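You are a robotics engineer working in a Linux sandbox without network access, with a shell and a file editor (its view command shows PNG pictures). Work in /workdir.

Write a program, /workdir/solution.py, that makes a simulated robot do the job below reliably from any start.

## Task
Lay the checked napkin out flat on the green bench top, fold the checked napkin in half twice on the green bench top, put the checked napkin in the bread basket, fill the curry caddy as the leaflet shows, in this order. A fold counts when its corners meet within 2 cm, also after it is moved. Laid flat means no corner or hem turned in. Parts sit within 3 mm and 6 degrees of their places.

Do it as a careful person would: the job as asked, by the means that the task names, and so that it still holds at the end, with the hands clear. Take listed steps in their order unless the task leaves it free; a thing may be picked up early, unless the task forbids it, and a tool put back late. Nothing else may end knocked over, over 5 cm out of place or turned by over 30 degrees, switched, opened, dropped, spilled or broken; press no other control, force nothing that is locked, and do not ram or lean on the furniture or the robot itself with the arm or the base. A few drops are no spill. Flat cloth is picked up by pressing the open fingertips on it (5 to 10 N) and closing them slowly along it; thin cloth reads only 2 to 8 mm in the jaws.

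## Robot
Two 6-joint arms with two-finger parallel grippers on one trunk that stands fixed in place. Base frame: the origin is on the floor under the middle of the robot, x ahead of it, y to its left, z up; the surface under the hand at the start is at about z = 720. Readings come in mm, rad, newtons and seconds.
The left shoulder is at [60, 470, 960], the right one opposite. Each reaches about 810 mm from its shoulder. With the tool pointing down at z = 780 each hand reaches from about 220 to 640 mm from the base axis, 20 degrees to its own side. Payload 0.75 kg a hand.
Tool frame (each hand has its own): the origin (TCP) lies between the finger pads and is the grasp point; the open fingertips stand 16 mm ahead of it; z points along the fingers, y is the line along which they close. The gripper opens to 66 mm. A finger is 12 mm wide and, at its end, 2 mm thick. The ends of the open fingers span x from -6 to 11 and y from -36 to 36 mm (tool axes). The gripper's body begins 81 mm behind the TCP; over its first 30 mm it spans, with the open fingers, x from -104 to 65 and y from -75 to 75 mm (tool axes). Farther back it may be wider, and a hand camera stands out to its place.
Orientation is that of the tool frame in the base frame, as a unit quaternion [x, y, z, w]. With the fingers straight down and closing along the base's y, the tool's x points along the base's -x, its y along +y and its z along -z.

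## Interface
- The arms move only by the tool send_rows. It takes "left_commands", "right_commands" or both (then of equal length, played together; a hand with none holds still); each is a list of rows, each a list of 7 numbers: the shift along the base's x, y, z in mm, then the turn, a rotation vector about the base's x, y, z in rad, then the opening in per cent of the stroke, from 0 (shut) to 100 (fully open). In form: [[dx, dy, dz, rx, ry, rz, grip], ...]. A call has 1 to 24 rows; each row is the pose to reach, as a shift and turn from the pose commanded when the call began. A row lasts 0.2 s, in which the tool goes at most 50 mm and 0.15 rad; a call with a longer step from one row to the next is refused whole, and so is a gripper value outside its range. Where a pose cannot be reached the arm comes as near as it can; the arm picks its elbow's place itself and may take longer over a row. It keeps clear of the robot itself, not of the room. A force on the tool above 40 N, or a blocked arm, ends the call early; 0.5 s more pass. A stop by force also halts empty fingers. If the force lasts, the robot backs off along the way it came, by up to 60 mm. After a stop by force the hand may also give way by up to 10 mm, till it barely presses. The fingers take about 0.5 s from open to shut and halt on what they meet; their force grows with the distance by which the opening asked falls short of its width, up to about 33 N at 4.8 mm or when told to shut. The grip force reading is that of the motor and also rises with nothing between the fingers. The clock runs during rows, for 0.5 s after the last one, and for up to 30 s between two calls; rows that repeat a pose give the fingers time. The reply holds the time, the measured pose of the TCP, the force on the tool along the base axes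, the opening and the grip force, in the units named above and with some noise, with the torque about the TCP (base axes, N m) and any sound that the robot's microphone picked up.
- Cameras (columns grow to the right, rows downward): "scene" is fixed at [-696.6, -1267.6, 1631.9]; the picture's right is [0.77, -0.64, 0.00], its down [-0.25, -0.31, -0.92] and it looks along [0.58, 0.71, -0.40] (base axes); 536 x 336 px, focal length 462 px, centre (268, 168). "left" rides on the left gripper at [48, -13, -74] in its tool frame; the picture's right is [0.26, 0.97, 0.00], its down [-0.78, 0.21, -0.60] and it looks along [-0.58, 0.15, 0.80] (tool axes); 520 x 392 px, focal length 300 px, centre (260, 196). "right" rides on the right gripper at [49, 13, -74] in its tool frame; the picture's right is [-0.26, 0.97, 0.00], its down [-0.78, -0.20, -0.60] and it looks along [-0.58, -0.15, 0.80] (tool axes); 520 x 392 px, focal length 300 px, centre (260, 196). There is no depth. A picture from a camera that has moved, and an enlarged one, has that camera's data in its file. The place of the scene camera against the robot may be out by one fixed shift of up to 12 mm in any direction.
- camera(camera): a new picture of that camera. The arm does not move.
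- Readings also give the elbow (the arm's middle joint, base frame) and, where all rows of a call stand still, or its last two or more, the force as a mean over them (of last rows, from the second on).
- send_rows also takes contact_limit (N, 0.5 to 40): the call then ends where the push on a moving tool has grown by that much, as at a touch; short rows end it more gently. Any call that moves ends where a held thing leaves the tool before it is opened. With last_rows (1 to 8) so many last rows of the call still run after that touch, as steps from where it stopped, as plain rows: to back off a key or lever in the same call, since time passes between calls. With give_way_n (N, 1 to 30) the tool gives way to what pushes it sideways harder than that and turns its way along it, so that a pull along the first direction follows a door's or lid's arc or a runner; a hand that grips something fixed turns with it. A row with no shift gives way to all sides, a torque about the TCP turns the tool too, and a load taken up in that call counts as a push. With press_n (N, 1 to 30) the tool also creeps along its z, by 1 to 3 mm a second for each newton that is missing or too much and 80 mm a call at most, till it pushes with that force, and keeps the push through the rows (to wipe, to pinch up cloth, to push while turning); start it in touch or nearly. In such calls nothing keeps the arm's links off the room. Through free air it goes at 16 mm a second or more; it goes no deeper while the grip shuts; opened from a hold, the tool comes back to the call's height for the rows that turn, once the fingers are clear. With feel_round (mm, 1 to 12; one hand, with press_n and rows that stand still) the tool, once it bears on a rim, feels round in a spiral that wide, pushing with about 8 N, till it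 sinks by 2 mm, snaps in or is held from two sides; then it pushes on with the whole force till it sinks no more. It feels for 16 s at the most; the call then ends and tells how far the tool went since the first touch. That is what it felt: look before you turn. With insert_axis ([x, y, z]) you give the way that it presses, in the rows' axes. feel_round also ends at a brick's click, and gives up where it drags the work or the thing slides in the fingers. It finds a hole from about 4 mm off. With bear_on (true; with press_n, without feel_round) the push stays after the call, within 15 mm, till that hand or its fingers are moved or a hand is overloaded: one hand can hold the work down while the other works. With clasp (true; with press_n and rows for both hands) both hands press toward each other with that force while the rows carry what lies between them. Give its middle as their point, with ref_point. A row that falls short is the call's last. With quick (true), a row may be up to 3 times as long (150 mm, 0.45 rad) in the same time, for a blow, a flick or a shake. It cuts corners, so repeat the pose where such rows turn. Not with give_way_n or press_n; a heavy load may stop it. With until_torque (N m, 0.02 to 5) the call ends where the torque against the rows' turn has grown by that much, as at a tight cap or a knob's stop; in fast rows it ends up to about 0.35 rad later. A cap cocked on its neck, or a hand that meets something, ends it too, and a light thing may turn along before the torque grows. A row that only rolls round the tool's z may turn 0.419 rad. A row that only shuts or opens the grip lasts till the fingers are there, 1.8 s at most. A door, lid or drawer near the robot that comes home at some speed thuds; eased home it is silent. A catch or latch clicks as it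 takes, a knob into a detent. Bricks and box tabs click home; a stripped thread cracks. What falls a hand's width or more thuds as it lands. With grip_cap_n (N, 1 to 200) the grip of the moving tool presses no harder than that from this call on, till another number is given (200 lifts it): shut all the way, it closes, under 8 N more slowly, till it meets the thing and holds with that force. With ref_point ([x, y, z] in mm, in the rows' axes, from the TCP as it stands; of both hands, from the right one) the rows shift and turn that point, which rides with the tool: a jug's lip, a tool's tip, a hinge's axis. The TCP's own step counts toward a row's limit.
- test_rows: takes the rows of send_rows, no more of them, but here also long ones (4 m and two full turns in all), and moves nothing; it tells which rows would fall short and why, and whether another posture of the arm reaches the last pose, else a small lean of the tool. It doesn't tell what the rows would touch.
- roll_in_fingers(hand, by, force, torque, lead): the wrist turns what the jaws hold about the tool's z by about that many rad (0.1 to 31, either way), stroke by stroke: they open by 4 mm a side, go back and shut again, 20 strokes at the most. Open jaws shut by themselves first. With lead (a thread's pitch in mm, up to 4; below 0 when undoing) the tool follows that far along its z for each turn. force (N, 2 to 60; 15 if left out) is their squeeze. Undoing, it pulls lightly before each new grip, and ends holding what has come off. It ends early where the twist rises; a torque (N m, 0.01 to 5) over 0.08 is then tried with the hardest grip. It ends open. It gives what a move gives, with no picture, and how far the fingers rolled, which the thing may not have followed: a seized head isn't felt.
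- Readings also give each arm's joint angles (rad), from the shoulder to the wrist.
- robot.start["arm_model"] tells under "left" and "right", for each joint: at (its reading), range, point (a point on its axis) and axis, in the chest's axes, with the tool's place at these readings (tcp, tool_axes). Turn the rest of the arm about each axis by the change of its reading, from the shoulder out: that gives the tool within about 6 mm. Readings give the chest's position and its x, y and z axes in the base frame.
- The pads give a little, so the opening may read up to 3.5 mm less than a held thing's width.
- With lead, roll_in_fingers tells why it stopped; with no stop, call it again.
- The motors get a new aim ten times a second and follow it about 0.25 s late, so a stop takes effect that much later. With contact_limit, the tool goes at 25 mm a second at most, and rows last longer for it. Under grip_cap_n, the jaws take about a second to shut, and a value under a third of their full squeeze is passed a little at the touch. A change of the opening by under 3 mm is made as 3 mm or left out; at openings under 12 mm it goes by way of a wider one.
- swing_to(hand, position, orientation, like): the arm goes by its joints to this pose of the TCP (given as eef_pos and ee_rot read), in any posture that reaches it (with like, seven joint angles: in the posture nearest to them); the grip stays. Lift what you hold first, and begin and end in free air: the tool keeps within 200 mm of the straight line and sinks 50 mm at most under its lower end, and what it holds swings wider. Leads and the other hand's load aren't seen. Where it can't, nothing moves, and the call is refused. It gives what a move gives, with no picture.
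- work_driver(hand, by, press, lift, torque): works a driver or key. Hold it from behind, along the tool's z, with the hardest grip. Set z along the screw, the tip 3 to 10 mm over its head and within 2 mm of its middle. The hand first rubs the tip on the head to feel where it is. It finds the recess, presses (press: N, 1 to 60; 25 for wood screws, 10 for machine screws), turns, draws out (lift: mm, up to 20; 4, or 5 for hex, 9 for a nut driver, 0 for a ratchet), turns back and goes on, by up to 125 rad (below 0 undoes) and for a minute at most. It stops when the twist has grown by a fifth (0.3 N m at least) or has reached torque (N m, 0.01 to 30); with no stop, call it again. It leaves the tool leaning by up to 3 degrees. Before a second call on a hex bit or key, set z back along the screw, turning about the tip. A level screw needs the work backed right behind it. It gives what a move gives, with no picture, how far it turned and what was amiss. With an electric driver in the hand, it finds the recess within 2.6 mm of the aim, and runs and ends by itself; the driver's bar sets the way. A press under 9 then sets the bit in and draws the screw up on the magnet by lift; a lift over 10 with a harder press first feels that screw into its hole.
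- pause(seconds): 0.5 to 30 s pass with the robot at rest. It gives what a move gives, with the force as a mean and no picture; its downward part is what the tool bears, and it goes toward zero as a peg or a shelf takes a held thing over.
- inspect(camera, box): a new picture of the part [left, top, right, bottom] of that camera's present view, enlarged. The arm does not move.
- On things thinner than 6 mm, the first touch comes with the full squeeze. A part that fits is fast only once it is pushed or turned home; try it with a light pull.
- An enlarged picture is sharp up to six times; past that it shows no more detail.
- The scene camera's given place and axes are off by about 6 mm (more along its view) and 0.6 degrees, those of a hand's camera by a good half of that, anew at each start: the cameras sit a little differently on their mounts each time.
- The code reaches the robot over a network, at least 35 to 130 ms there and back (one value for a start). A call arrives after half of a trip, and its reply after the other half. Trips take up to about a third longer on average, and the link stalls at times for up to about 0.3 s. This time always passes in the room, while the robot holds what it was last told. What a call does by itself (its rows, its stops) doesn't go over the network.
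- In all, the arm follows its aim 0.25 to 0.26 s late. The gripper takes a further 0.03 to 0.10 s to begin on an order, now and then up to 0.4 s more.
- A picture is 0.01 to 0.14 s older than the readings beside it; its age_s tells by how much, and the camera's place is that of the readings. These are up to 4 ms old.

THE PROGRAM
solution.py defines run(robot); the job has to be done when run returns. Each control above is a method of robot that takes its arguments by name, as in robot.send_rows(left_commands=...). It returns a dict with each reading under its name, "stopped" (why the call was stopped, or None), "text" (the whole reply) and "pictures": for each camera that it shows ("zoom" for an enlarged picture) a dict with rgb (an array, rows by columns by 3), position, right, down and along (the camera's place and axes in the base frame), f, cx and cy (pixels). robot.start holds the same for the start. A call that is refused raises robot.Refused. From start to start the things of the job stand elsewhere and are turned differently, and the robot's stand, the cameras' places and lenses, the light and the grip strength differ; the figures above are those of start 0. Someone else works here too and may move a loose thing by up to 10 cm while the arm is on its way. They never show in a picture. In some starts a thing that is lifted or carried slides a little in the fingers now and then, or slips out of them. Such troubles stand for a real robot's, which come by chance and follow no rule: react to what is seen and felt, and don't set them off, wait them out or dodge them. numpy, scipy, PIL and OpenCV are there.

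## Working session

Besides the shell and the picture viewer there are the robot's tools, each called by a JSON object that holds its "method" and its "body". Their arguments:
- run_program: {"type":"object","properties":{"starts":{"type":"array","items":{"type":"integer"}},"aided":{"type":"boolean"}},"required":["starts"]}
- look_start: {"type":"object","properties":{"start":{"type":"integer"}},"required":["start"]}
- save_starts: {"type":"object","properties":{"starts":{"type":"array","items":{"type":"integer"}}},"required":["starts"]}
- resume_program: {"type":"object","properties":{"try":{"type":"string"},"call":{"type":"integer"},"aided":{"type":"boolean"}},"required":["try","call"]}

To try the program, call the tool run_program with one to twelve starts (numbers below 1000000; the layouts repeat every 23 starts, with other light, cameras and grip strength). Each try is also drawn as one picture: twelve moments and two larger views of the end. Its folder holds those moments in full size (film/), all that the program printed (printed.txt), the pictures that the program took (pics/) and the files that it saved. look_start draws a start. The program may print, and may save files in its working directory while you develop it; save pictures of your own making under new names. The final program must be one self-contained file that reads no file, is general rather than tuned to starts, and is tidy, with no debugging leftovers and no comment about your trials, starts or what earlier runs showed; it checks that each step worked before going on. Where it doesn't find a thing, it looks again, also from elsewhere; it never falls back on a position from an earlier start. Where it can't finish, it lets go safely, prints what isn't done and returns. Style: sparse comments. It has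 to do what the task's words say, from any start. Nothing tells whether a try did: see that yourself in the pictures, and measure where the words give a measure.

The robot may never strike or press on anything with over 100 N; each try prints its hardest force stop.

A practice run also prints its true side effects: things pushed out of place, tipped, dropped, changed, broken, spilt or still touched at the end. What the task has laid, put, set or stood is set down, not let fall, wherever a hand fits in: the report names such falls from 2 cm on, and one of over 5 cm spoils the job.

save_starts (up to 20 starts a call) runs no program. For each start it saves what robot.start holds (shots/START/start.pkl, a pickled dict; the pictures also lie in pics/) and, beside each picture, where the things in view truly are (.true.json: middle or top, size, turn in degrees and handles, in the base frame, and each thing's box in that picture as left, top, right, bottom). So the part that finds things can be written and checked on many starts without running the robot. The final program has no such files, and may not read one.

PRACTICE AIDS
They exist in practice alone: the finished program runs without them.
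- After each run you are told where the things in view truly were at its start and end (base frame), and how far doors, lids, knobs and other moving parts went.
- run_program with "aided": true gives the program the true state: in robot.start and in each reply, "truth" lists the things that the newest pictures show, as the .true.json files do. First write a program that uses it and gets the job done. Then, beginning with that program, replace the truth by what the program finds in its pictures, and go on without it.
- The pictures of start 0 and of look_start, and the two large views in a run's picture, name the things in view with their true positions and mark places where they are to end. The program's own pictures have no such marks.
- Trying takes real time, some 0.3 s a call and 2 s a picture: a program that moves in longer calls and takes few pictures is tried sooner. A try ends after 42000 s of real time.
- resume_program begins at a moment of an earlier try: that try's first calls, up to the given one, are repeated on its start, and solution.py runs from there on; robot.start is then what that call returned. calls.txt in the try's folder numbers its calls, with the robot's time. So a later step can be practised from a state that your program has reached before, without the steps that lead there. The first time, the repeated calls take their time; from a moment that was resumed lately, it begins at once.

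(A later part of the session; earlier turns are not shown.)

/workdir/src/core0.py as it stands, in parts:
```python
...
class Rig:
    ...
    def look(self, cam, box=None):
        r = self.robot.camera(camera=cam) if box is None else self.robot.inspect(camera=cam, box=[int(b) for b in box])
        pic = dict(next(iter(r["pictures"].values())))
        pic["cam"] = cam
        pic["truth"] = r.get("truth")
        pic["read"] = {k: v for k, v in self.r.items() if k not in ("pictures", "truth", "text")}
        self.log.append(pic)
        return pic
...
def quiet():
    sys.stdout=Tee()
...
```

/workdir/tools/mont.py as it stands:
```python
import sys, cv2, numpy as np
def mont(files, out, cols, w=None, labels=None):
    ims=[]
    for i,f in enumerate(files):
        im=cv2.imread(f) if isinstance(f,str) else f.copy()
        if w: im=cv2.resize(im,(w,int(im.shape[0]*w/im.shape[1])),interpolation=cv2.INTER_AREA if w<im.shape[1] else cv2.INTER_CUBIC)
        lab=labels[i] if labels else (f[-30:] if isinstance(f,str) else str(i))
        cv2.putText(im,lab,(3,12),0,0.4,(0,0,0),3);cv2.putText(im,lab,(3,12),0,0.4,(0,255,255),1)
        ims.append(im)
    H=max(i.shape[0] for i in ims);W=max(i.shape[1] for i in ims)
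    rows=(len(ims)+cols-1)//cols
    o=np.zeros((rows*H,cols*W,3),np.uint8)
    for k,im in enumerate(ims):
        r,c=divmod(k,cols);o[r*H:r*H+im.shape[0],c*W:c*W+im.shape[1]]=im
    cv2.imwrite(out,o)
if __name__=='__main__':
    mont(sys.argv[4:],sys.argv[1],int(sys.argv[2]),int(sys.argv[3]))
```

{"method": "run_program", "body": {"starts": [5,1], "aided": true}}

```text
start 5: the program ran to its end; ended at 15 s after 21 calls; force stops 0; side effects: none; picture: runs/005_start5/film.png
truly, at the start (base frame, mm): checked napkin middle [328.0, 62.0, 741.0], its own corners [[236.0, 118.0, 721.0], [254.0, -22.0, 721.0], [392.0, -21.0, 721.0], [351.0, 187.0, 721.0]], 29% lying open; green bench top top [490.0, 63.0, 720.0], turned -90.0 degrees; roti basket top [413.0, -223.0, 724.0], turned -81.0 degrees; curry caddy middle [385.0, 378.0, 732.0], turned -90.0 degrees; yellow dhal pot middle [275.0, 240.0, 741.0], turned -90.0 degrees; yellow pot lid middle [217.0, 379.0, 732.0], turned -152.0 degrees; red curry pot middle [476.0, 339.0, 741.0], turned -140.0 degrees; red pot lid middle [254.0, 577.0, 732.0], turned 66.0 degrees; green chutney pot middle [354.0, 544.0, 741.0], turned 106.0 degrees; green pot lid middle [239.0, 472.0, 732.0], turned 26.0 degrees; bread basket middle [413.0, -223.0, 737.0], turned -81.0 degrees; leaflet middle [690.0, 278.0, 853.0], turned -90.0 degrees
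truly, at the end (base frame, mm): checked napkin middle [328.0, 62.0, 740.0], its own corners [[236.0, 118.0, 721.0], [254.0, -22.0, 721.0], [380.0, -15.0, 721.0], [336.0, 182.0, 721.0]], 30% lying open; green bench top top [490.0, 63.0, 720.0], turned -90.0 degrees; roti basket top [413.0, -223.0, 724.0], turned -81.0 degrees; curry caddy middle [385.0, 378.0, 732.0], turned -90.0 degrees; yellow dhal pot middle [275.0, 240.0, 741.0], turned -90.0 degrees; yellow pot lid middle [217.0, 379.0, 732.0], turned -152.0 degrees; red curry pot middle [476.0, 339.0, 741.0], turned -140.0 degrees; red pot lid middle [254.0, 577.0, 732.0], turned 66.0 degrees; green chutney pot middle [354.0, 544.0, 741.0], turned 106.0 degrees; green pot lid middle [239.0, 472.0, 732.0], turned 26.0 degrees; bread basket middle [413.0, -223.0, 737.0], turned -81.0 degrees; leaflet middle [690.0, 278.0, 853.0], turned -90.0 degrees

start 1: the program ran to its end; ended at 21 s after 21 calls; force stops 0; side effects: roti napkin is still touched; picture: runs/005_start1/film.png
truly, at the start (base frame, mm): checked napkin middle [491.0, 12.0, 736.0], its own corners [[390.0, 54.0, 721.0], [454.0, -44.0, 721.0], [602.0, -44.0, 721.0], [570.0, 167.0, 721.0]], 35% lying open; green bench top top [590.0, 63.0, 720.0], turned -90.0 degrees; roti basket top [425.0, -248.0, 724.0], turned -69.0 degrees; curry caddy middle [535.0, 383.0, 732.0], turned -82.0 degrees; yellow dhal pot middle [399.0, 363.0, 741.0], turned -122.0 degrees; yellow pot lid middle [291.0, 274.0, 732.0], turned 116.0 degrees; red curry pot middle [423.0, 189.0, 741.0], turned -35.0 degrees; red pot lid middle [280.0, 496.0, 732.0], turned 16.0 degrees; green chutney pot middle [371.0, 466.0, 741.0], turned -122.0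 degrees; green pot lid middle [310.0, 367.0, 732.0], turned -85.0 degrees; bread basket middle [425.0, -248.0, 737.0], turned -69.0 degrees
truly, at the end (base frame, mm): checked napkin middle [450.0, -95.0, 919.0], its own corners [[517.0, -28.0, 723.0], [400.0, -108.0, 796.0], [452.0, -136.0, 1093.0], [419.0, -111.0, 888.0]], 11% lying open; green bench top top [590.0, 63.0, 720.0], turned -90.0 degrees; roti basket top [425.0, -248.0, 724.0], turned -69.0 degrees; curry caddy middle [535.0, 383.0, 732.0], turned -82.0 degrees; yellow dhal pot middle [399.0, 363.0, 741.0], turned -122.0 degrees; yellow pot lid middle [291.0, 274.0, 732.0], turned 116.0 degrees; red curry pot middle [423.0, 189.0, 741.0], turned -35.0 degrees; red pot lid middle [280.0, 496.0, 732.0], turned 16.0 degrees; green chutney pot middle [371.0, 466.0, 741.0], turned -122.0 degrees; green pot lid middle [310.0, 367.0, 732.0], turned -85.0 degrees; bread basket middle [425.0, -248.0, 737.0], turned -69.0 degrees
```

```bash
cd /workdir; grep -v -E "joint|elbow|chest|moment|ee_rot" runs/005_start5/log.txt; grep -E "napkin|t=" runs/005_start1/log.txt;  python3 tools/ov.py runs/005_start5/log.pkl 'range(1,15)' 4 480
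```

```text
napkin [[236.0, 118.0, 721.0], [254.0, -22.0, 721.0], [392.0, -21.0, 721.0], [351.0, 187.0, 721.0]] 0.29 786.0
 t=3.8 left pos [343.9 177.3 753.1] err [-2.1  4.4  3.1] [-0.4  0.   0.4] F [-0.5, -0.7, 1.8]  open 40.0 0.0
 t=3.8 right pos [381.1 -13.7 754.2] err [-0.5 -3.5  4.2] [ 0.8  1.2 -0.1] F [0.2, 1.0, 1.4]  open 39.5 0.1
time_s: 6.2
left_eef_pos: [343.5, 177.7, 737.4]
left_force: [-3.7, 6.0, 15.0]
left_mean force: [-1.11, 1.51, 5.72]
left_opening: 40.3
left_grasp_force: 0.3
right_eef_pos: [380.2, -15.1, 738.7]
right_force: [-3.9, -6.1, 10.2]
right_mean force: [-1.42, -2.07, 4.39]
right_opening: 39.2
right_grasp_force: 0.0
 t=6.2 left pos [343.5 177.7 737.4] err [ -2.5   4.8 -12.6] [-0.4 -0.1  0.4] F [-3.7, 6.0, 15.0] [-1.11, 1.51, 5.72] open 40.3 0.3
 t=6.2 right pos [380.2 -15.1 738.7] err [ -1.4  -4.9 -11.3] [ 0.6  1.3 -0. ] F [-3.9, -6.1, 10.2] [-1.42, -2.07, 4.39] open 39.2 0.0
time_s: 9.2
left_eef_pos: [342.7, 177.0, 738.0]
left_force: [-3.9, 5.4, 6.6]
left_mean force: [-3.24, 3.77, 8.45]
left_opening: 0.0
left_grasp_force: 19.5
right_eef_pos: [374.7, -11.8, 738.5]
right_force: [-3.5, -2.5, 7.8]
right_mean force: [-4.34, -3.21, 8.29]
right_opening: 0.0
right_grasp_force: 19.4
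 t=9.2 left pos [342.7 177.  738. ] err [ -3.3   4.1 -12. ] [-0.4  0.  -0.1] F [-3.9, 5.4, 6.6] [-3.24, 3.77, 8.45] open 0.0 19.5
 t=9.2 right pos [374.7 -11.8 738.5] err [ -6.9  -1.6 -11.5] [ 0.9  2.2 -1. ] F [-3.5, -2.5, 7.8] [-4.34, -3.21, 8.29] open 0.0 19.4
 t=10.9 left pos [338.8 181.  787. ] err [ -3.9   4.  -11. ] [ 1.1  1.  -0.3] F [1.2, -1.1, -2.5]  open 0.0 19.8
 t=10.9 right pos [374.2 -19.5 776.6] err [ -0.5  -7.7 -21.9] [-1.9  0.5  1. ] F [-1.1, -1.2, -1.9]  open 0.0 19.8
napkin [[236.0, 118.0, 721.0], [254.0, -22.0, 721.0], [380.0, -15.0, 721.0], [336.0, 182.0, 721.0]] 0.3 786.0
 t=14.4 left pos [ 432.3  165.  1100.4] err [ 2.3 -5.  -5.6] [ 0.2  0.5 -0.5] F [-6.0, 4.7, -3.7] [-5.89, 4.63, -3.72] open 0.0 20.0
 t=14.4 right pos [ 435.3  -89.9 1096.6] err [ 7.5  2.4 -9.1] [-1.  -0.6  0.8] F [-3.7, -3.6, -2.4] [-4.65, -4.1, -2.9] open 0.0 19.5
napkin [[236.0, 118.0, 721.0], [254.0, -22.0, 721.0], [380.0, -15.0, 721.0], [336.0, 182.0, 721.0]] 0.3 786.0
napkin [[390.0, 54.0, 721.0], [454.0, -44.0, 721.0], [602.0, -44.0, 721.0], [570.0, 167.0, 721.0]] 0.35 782.0
 t=4.2 left pos [558.6 158.2 747.3] err [-2.2  3.1 -2.6] [-0.2  0.4  0.3] F [0.0, 0.4, 1.1]  open 40.0 0.1
 t=4.2 right pos [574.6 -46.  748.6] err [-2.5 -0.5  3.8] [0.7 1.1 0.6] F [1.0, 0.2, 1.8]  open 40.0 0.0
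 t=6.5 left pos [556.8 159.2 736.4] err [ -4.    4.1 -13.5] [0.1 0.8 0.3] F [-10.3, 5.7, 9.7] [-6.18, 4.55, 6.14] open 40.0 0.1
 t=6.5 right pos [577.3 -43.9 738.2] err [ 0.2  1.6 -6.6] [0.5 1.4 0.7] F [-7.4, -7.4, 5.9] [-7.67, -6.2, 5.35] open 40.0 0.0
 t=15.7 left pos [559.  156.4 736.3] err [ -1.8   1.3 -13.6] [-0.4  0.2  0.1] F [-3.3, 2.2, 0.8] [-7.41, 6.28, 7.51] open 5.9 0.0
 t=15.7 right pos [587.9 -35.6 738.6] err [10.8  9.9 -6.2] [ 1.5 -0.   0.6] F [1.9, 2.2, 1.1] [-6.48, -5.36, 7.56] open 6.2 0.1
 t=17.2 left pos [556.2 158.2 783.9] err [ -2.8   1.8 -12.4] [ 0.5  0.9 -0. ] F [4.2, -3.0, -2.9]  open 0.0 6.7
 t=17.2 right pos [587.2 -35.5 786.7] err [ -0.7   0.1 -11.9] [-0.7  0.6  0.3] F [6.6, 4.6, -2.6]  open 2.0 33.1
napkin [[387.0, 53.0, 721.0], [454.0, -44.0, 721.0], [614.0, -59.0, 755.0], [596.0, 157.0, 721.0]] 0.36 787.0
 t=20.8 left pos [ 438.7  167.  1112.8] err [ 8.7 -3.   6.8] [-0.1 -0.1  0.5] F [-5.2, 5.5, -4.0] [-5.28, 4.46, -3.45] open 0.0 7.5
 t=20.8 right pos [ 436.2  -91.9 1114. ] err [8.4 0.4 8.3] [ 0.3 -0.3  0. ] F [-4.8, -5.4, -3.5] [-4.61, -4.88, -3.14] open 2.0 32.6
napkin [[519.0, -27.0, 724.0], [399.0, -108.0, 796.0], [452.0, -136.0, 1093.0], [419.0, -110.0, 888.0]] 0.11 1118.0
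```

View /workdir/view/a.png

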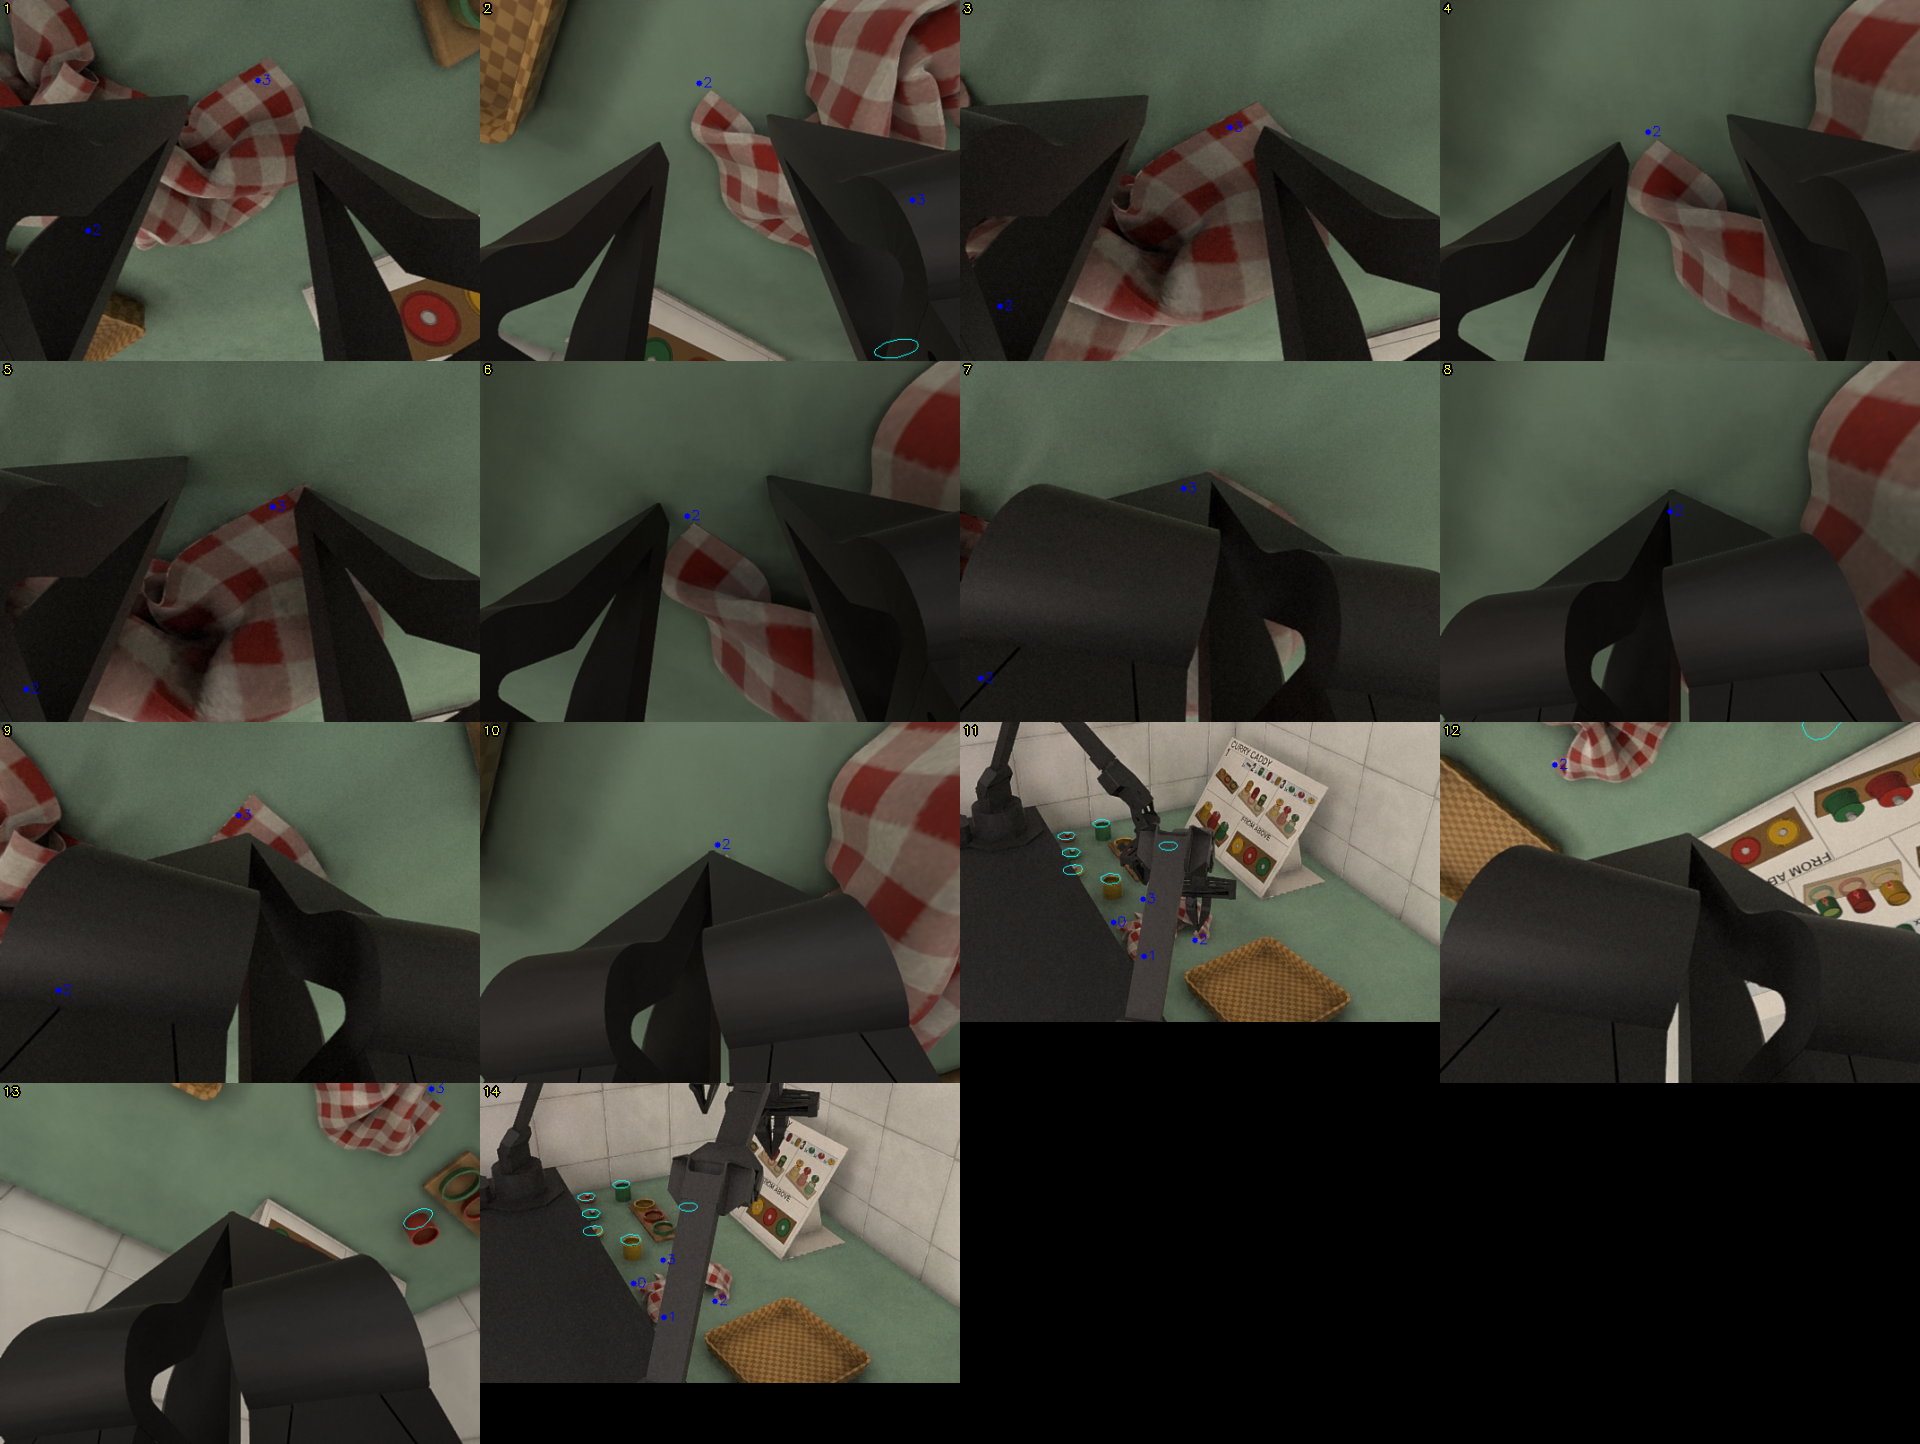

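```bash
cd /workdir; ls -l --time-style=full-iso runs/005_start1/pics/*.png runs/005_start5/pics/*.png | awk '{print $7,$9}' | sed 's/\.[0-9]* / /' | awk 'NR%3==0'; cat runs/005_start1/calls.txt | tr '\n' ';'; ls -l --time-style=full-iso runs/005_start1/ runs/005_start5 | awk '{print $7,$9}'; python3 tools/ov.py runs/005_start1/log.pkl '[5,7,9,6,8,10,11,13,14]' 3 480
```

```text
00:00:00 runs/005_start1/pics/000_scene.png
00:00:00 runs/005_start1/pics/004_right.png
00:00:00 runs/005_start1/pics/010_left.png
00:00:00 runs/005_start1/pics/015_right.png
00:00:00 runs/005_start1/pics/019_zoom.png
00:00:00 runs/005_start1/pics/024_zoom.png
00:00:00 runs/005_start5/pics/000_scene.png
00:00:00 runs/005_start5/pics/004_right.png
00:00:00 runs/005_start5/pics/010_left.png
00:00:00 runs/005_start5/pics/014_right.png
00:00:00 runs/005_start5/pics/018_zoom.png
00:00:00 runs/005_start5/pics/023_zoom.png
1 0.1 s inspect;2 2.9 s send_rows;3 2.9 s camera;4 3.0 s camera;5 4.2 s send_rows;6 4.2 s camera;7 4.3 s camera;8 6.5 s send_rows;9 6.5 s camera;10 6.6 s camera;11 15.7 s send_rows;12 15.7 s camera;13 15.8 s camera;14 17.2 s send_rows;15 17.3 s camera;16 17.3 s camera;17 17.4 s inspect;18 20.8 s send_rows;19 20.8 s camera;20 20.9 s camera;21 21.0 s inspect; 
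 
00:00:00.000000000 calls.txt
05:37:43.643151939 film
00:00:00.000000000 film.png
05:36:45.567154547 log.pkl
05:36:45.551154548 log.txt
05:36:45.543712534 pics
05:32:30.999165980 printed.txt
05:32:30.244556061 solution.py
 
 
 
00:00:00.000000000 calls.txt
05:34:43.371160035 film
00:00:00.000000000 film.png
05:34:25.931160818 log.pkl
05:34:25.919160819 log.txt
05:34:25.907939597 pics
05:32:31.096600151 printed.txt
05:32:30.247570455 solution.py
```

View /workdir/view/a.png

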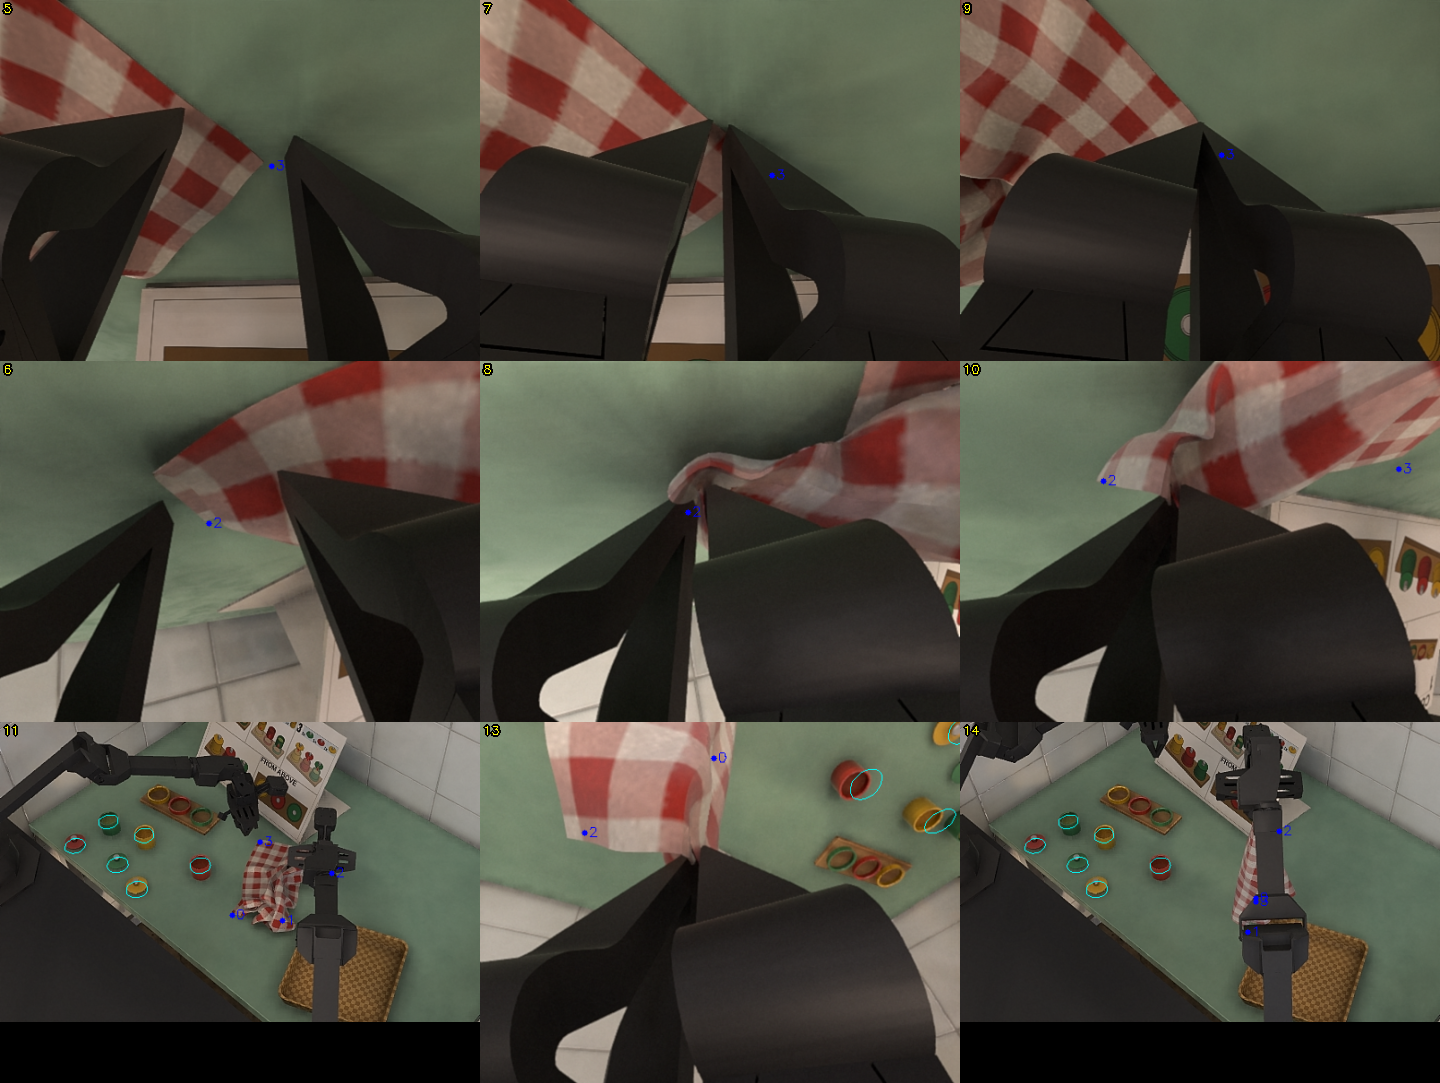

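```bash
cd /workdir
cat > /tmp/c.py <<'E'
import sys,pickle,cv2,numpy as np
sys.path.insert(0,'tools')
from mont import mont
ims=[]
H=np.zeros((600,600,3),np.float32);N=np.zeros((600,600),np.float32)
for s in range(23):
    d=pickle.load(open(f'shots/{s}/start.pkl','rb'))
    for c in ('left','right'):
        p=d['pictures'][c]
        rgb=cv2.GaussianBlur(np.asarray(p['rgb']).astype(np.float32),(0,0),0.7)
        L=np.log(rgb+8); a=L[...,0]-L[...,1]; b=L[...,2]-L[...,1]
        m=(a<-0.04)&(a>-0.5)&(b<0.0)&(rgb[...,1]>55)
        a0,b0=np.median(a[m]),np.median(b[m])
        ok=np.ones(a.shape,bool)
        for t in json.load(open(f'shots/{s}/pics/000_{c}.true.json'))['things'] if (json:=__import__('json')) else 0:
            if t['name']=='leaflet' and 'box' in t: x0,y0,x1,y1=t['box']; ok[max(0,y0-20):y1+20,max(0,x0-20):x1+20]=0
        u=np.clip(((a-a0+0.8)*250).astype(int),0,599)[ok]; v=np.clip(((0.6-(b-b0))*250).astype(int),0,599)[ok]
        np.add.at(H,(v,u),rgb[ok]); np.add.at(N,(v,u),1)
im=H/np.maximum(N,1)[...,None]*1.6
d=np.clip(np.log1p(N)*40,0,255)
im=np.clip(im,0,255).astype(np.uint8)[...,::-1].copy(); d=cv2.applyColorMap(d.astype(np.uint8),cv2.COLORMAP_TURBO)
for i in (im,d):
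    for x in np.arange(-0.8,1.6,0.2):
        cv2.line(i,(int((x+.8)*250),0),(int((x+.8)*250),599),(70,70,70),1); cv2.putText(i,'%.1f'%x,(int((x+.8)*250),595),0,.35,(255,255,255))
    for y in np.arange(-1.6,0.6,0.2):
        cv2.line(i,(0,int((.6-y)*250)),(599,int((.6-y)*250)),(70,70,70),1); cv2.putText(i,'%.1f'%y,(0,int((.6-y)*250)),0,.35,(255,255,255))
L=pickle.load(open('runs/004_start3/log.pkl','rb'))
def crop(i,x,y,w): return cv2.resize(np.asarray(L[i]['rgb'])[y:y+w,x:x+w,::-1],(400,400),interpolation=cv2.INTER_CUBIC)
cv2.imwrite('view/a.png',np.vstack([np.hstack([im,d]),np.hstack([crop(6,70,180,160),crop(6,250,100,90),crop(2,295,0,120)])]))
E
python3 /tmp/c.py
```

```text
(no output)
```

View /workdir/view/a.png

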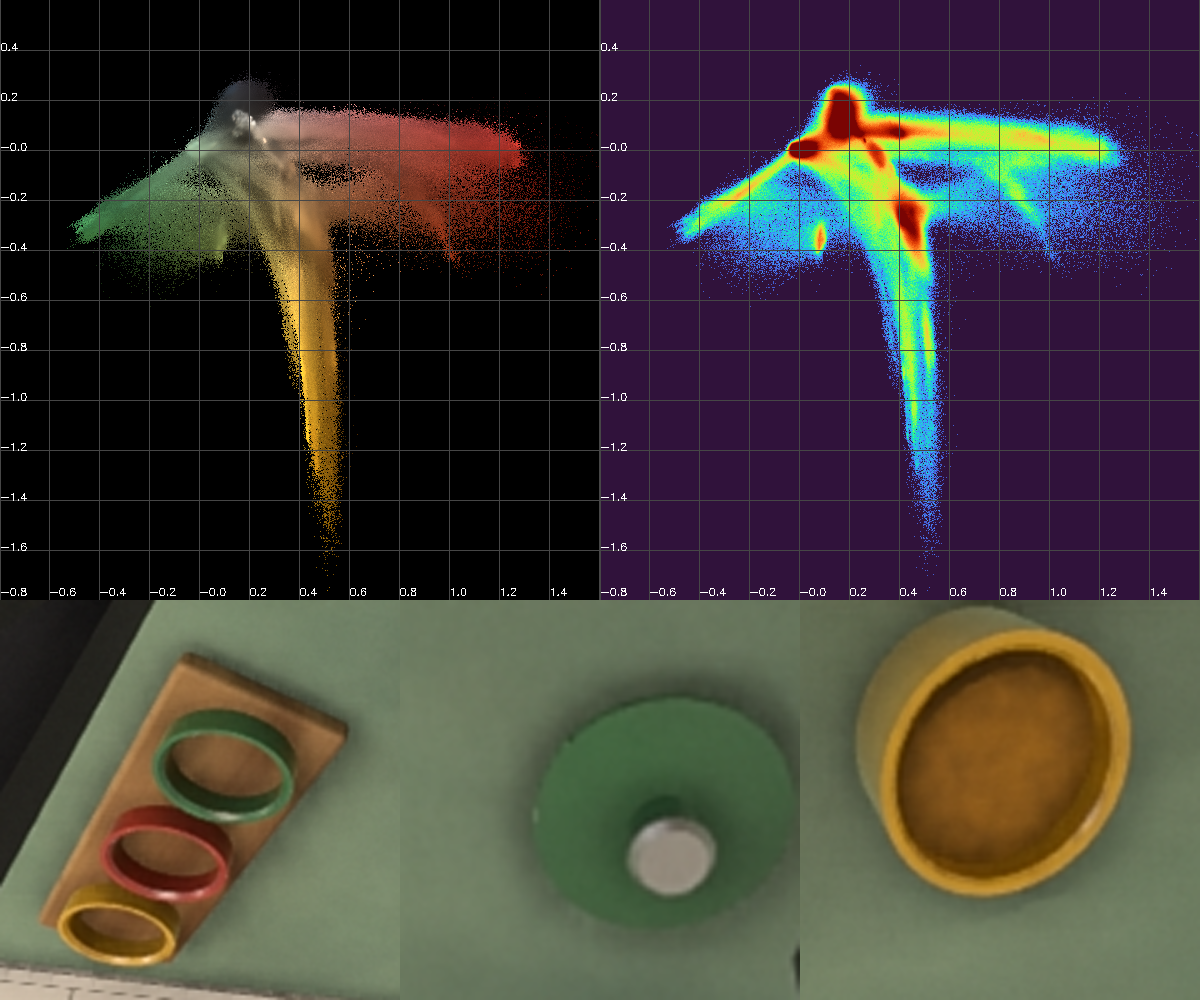

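```bash
cd /workdir; cat > /tmp/c.py <<'E'
import sys,pickle,cv2,numpy as np
from scipy.spatial.transform import Rotation as R
np.set_printoptions(precision=2,suppress=True,linewidth=200)
out=[]
for c in ('left','right'):
    canvas=np.full((392*2,520*2,3),255,np.uint8)
    for s in range(23):
        d=pickle.load(open(f'shots/{s}/start.pkl','rb'))
        p=d['pictures'][c]; Rt=R.from_quat(d[c+'_ee_rot']).as_matrix()
        if s<6: print(c,s,Rt.T@(p['position']-np.array(d[c+'_eef_pos'])),(Rt.T@p['right']*100),(Rt.T@p['along']*100),p['f'],p['cx'],d[c+'_opening'])
        rgb=cv2.GaussianBlur(np.asarray(p['rgb']).astype(np.float32),(0,0),0.7)
        L=np.log(rgb+8); a=L[...,0]-L[...,1]; b=L[...,2]-L[...,1]
        m=(a<-0.04)&(a>-0.5)&(b<0.0)&(rgb[...,1]>55)
        a0,b0,g0=np.median(a[m]),np.median(b[m]),np.median(rgb[...,1][m])
        dark=((rgb.max(2)<0.55*g0)&(abs(a-a0-0.17)<0.14)&(b-b0>0.0)).astype(np.uint8)
        dark=cv2.morphologyEx(dark,cv2.MORPH_OPEN,np.ones((3,3)))
        cs,_=cv2.findContours(dark,cv2.RETR_EXTERNAL,cv2.CHAIN_APPROX_NONE)
        cv2.polylines(canvas,[x*2 for x in cs if cv2.contourArea(x)>4000],True,tuple(int(v) for v in np.random.randint(0,200,3)),1)
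    out.append(canvas)
cv2.imwrite('view/a.png',np.hstack(out))
E
python3 /tmp/c.py
```

```text
left 0 [ 48.18 -13.06 -73.57] [25.51 96.69 -0.06] [-57.77  15.29  80.17] 300.2 260.0 66.0
left 1 [ 49.18 -12.31 -73.42] [25.65 96.65  0.17] [-57.64  15.14  80.3 ] 300.2 260.0 66.0
left 2 [ 48.54 -12.4  -73.74] [25.63 96.67 -0.08] [-57.71  15.36  80.2 ] 300.2 260.0 66.0
left 3 [ 47.88 -13.09 -73.4 ] [25.75 96.62 -0.02] [-57.61  15.37  80.28] 300.2 260.0 66.1
left 4 [ 48.38 -13.36 -73.67] [25.58 96.67 -0.08] [-57.67  15.33  80.24] 300.2 260.0 66.1
left 5 [ 48.43 -13.61 -73.45] [25.53 96.69 -0.13] [-57.84  15.38  80.12] 300.2 260.0 66.1
right 0 [ 48.43  12.67 -73.51] [-25.7   96.64  -0.19] [-57.76 -15.21  80.2 ] 300.2 260.0 66.0
right 1 [ 48.71  12.67 -73.71] [-25.45  96.7   -0.03] [-57.65 -15.15  80.3 ] 300.2 260.0 66.0
right 2 [ 48.46  12.77 -73.51] [-25.42  96.72   0.11] [-57.6  -15.22  80.32] 300.2 260.0 66.0
right 3 [ 48.31  12.56 -73.65] [-25.34  96.73  -0.14] [-57.66 -14.99  80.32] 300.2 260.0 66.1
right 4 [ 48.49  12.96 -73.27] [-25.6   96.66   0.15] [-57.64 -15.39  80.25] 300.2 260.0 66.1
right 5 [ 48.58  12.76 -73.72] [-25.57  96.68  -0.22] [-57.76 -15.09  80.24] 300.2 260.0 66.1
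```

View /workdir/view/a.png

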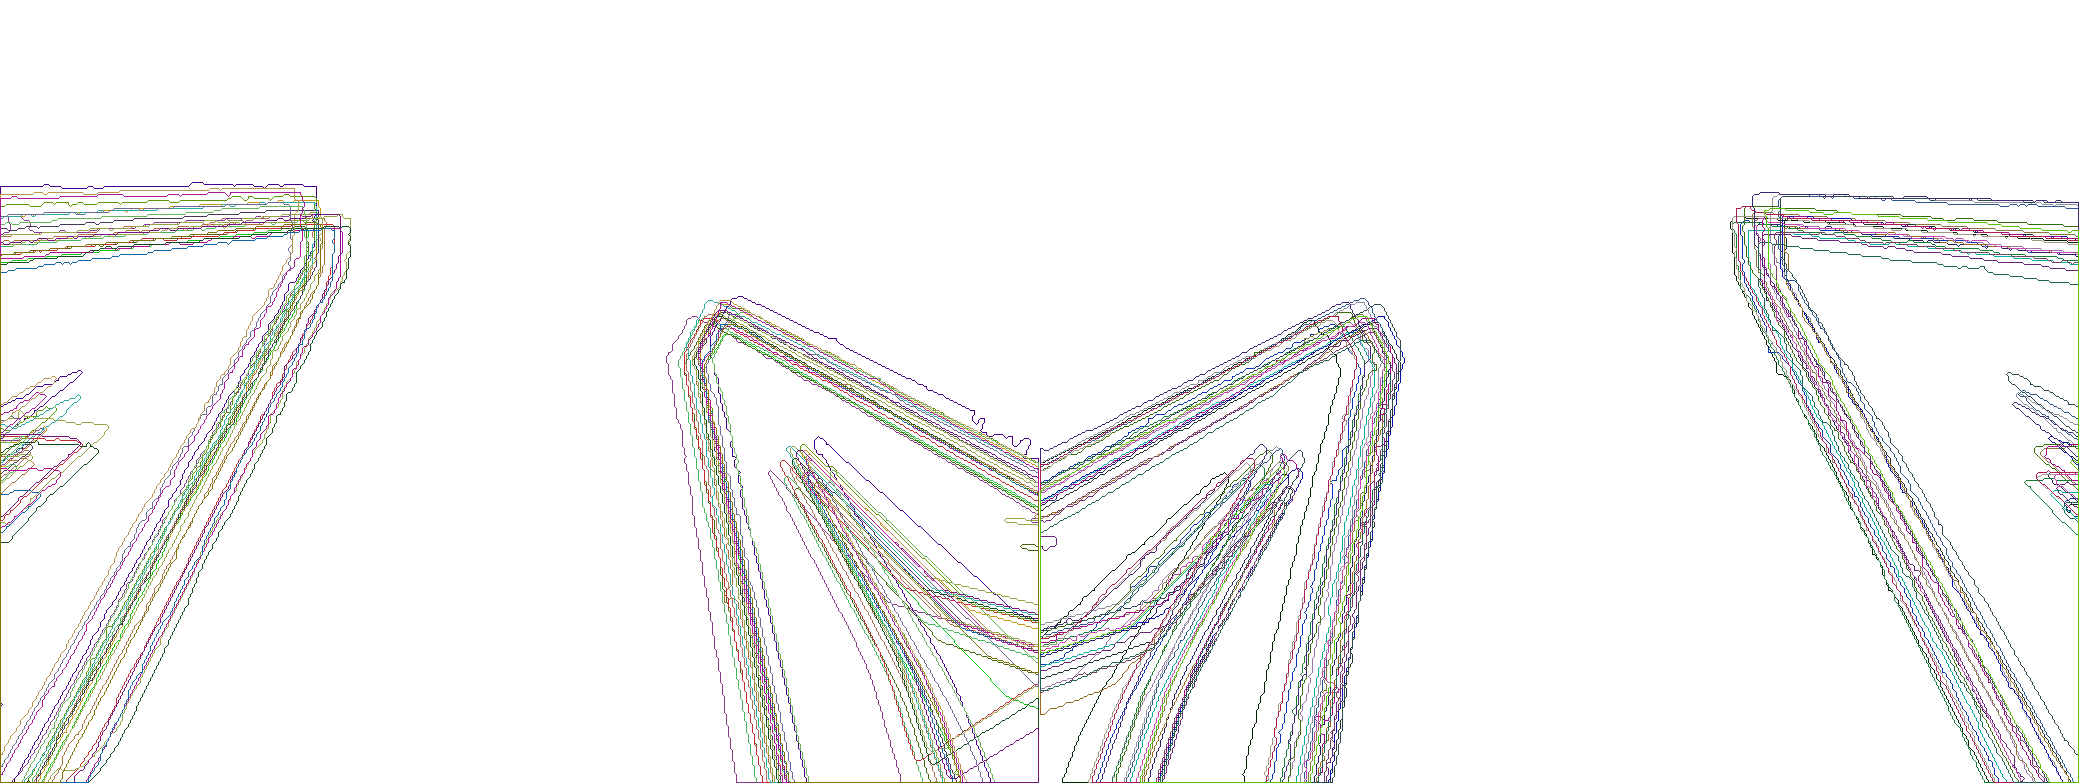

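```bash
cd /workdir; cat > src/a_geom.py <<'E'
"""Lays out and folds the napkin, puts it in the basket, then fills the curry caddy."""
import itertools
import math

import cv2
import numpy as np
from scipy import ndimage
from scipy.optimize import least_squares
from scipy.spatial.transform import Rotation

HANDS = ("left", "right")
SIDE = {"left": -1.0, "right": 1.0}
BENCH = 720.0
TIP = 16.0
UP = np.array([0.0, 0.0, 1.0])


class Failed(Exception):
    pass


# ---------------------------------------------------------------- geometry

def vec(*a):
    return np.array(a, float)


def norm(v):
    return float(np.linalg.norm(v))


def unit(v):
    return np.asarray(v, float) / (norm(v) + 1e-12)


def heading(a):
    return vec(math.cos(a), math.sin(a))


def angle(v):
    return math.atan2(v[1], v[0])


def wrap(a, period=2 * math.pi):
    return (a + period / 2) % period - period / 2


def perp(v):
    return vec(-v[1], v[0])


def above(xy, height=0.0):
    return vec(xy[0], xy[1], BENCH + height)


def rot(v):
    return cv2.Rodrigues(np.asarray(v, float))[0]


def rotvec(m):
    return Rotation.from_matrix(m).as_rotvec()


def rz(a):
    c, s = math.cos(a), math.sin(a)
    return np.array([[c, -s, 0], [s, c, 0], [0, 0, 1.0]])


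def ry(a):
    c, s = math.cos(a), math.sin(a)
    return np.array([[c, 0, s], [0, 1.0, 0], [-s, 0, c]])


def tool(yaw, lean=0.0, toward=None):
    """Fingers down, closing across `yaw`, their tips swung by `lean` toward `toward`."""
    toward = yaw if toward is None else toward
    return rz(toward) @ ry(-lean) @ rz(yaw - toward) @ ry(math.pi)


# ---------------------------------------------------------------- arm model

LOW = vec(-3.054, -1.815, 0.035, -3.054, -1.833, -3.054)
HIGH = vec(3.054, 1.222, 3.107, 3.054, 2.199, 3.054)
UPPER, BEND, FORE, HAND = 305.9, 0.1963, 300.0, 200.0


def shoulder(h):
    return vec(60, -470 * SIDE[h], 960)


def bearing(h, p):
    return angle(np.asarray(p)[:2] - shoulder(h)[:2])


def chain(h, q):
    """Elbow, wrist, TCP, forearm frame, wrist frame and tool frame at joint angles q."""
    s = SIDE[h]
    base = rz(s * q[0])
    fore = base @ ry(q[1] + q[2])
    rolled = fore @ rz(s * q[3])
    r = rolled @ ry(q[4]) @ rz(s * q[5])
    elbow = shoulder(h) + UPPER * (base @ ry(q[1] + BEND))[:, 2]
    wrist = elbow + FORE * fore[:, 2]
    return elbow, wrist, wrist + HAND * r[:, 2], fore, rolled, r


def ik(h, p, r):
    s = SIDE[h]
    w = p - HAND * r[:, 2] - shoulder(h)
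    c = (w @ w - UPPER ** 2 - FORE ** 2) / (2 * UPPER * FORE)
    e = math.acos(max(-1.0, min(1.0, c)))
    up = math.atan2(math.hypot(w[0], w[1]), w[2]) - math.atan2(FORE * math.sin(e), UPPER + FORE * math.cos(e))
    m = (rz(angle(w)) @ ry(up + e)).T @ r
    return vec(s * angle(w), up - BEND, e + BEND, s * math.atan2(m[1, 2], m[0, 2]),
               math.acos(max(-1.0, min(1.0, m[2, 2]))), s * math.atan2(m[2, 1], -m[2, 0]))


def reachable(h, p, r, elbow=0.55):
    q = ik(h, p, r)
    return bool((q > LOW + 0.08).all() and (q < HIGH - 0.08).all() and q[2] > elbow and q[4] > 0.3)


def weight_torques(h, q):
    elbow, wrist, _, fore, rolled, r = chain(h, q)
    s = shoulder(h)
    hand = wrist + 85 * r[:, 2]
    lever = [(0, UP), (0.8 * (elbow - s) / 2 + 0.7 * ((elbow + wrist) / 2 - s) + 0.9 * (hand - s), fore[:, 1]),
             (0.7 * (wrist - elbow) / 2 + 0.9 * (hand - elbow), fore[:, 1]),
             (0.9 * (hand - wrist), SIDE[h] * fore[:, 2]), (0.9 * (hand - wrist), rolled[:, 1])]
    return vec(0, *[(a[0] * x[1] - a[1] * x[0]) * -0.00981 for a, x in lever[1:]], 0)
E
cat > /tmp/m.py <<'E'
import sys,pickle,cv2,numpy as np,os
from scipy.spatial.transform import Rotation as R
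np.set_printoptions(precision=4,suppress=True,linewidth=200)
for c in ('left','right'):
    A=[]
    for s in os.listdir('shots'):
        d=pickle.load(open(f'shots/{s}/start.pkl','rb'))
        p=d['pictures'][c]; m=d['arm_model'][c]; Rt=R.from_quat(d[c+'_ee_rot']).as_matrix()
        A.append(np.r_[Rt.T@(p['position']-np.array(d[c+'_eef_pos'])),Rt.T@p['right'],Rt.T@p['down'],Rt.T@p['along']])
    print(np.mean(A,0))
E
python3 /tmp/m.py
```

```text
[ 48.4998 -12.7841 -73.3849   0.2558   0.9667  -0.0001  -0.7756   0.2052  -0.597   -0.5771   0.1528   0.8023]
[ 48.5235  12.8596 -73.6351  -0.2558   0.9667  -0.0003  -0.7759  -0.2055  -0.5965  -0.5767  -0.1524   0.8026]
```

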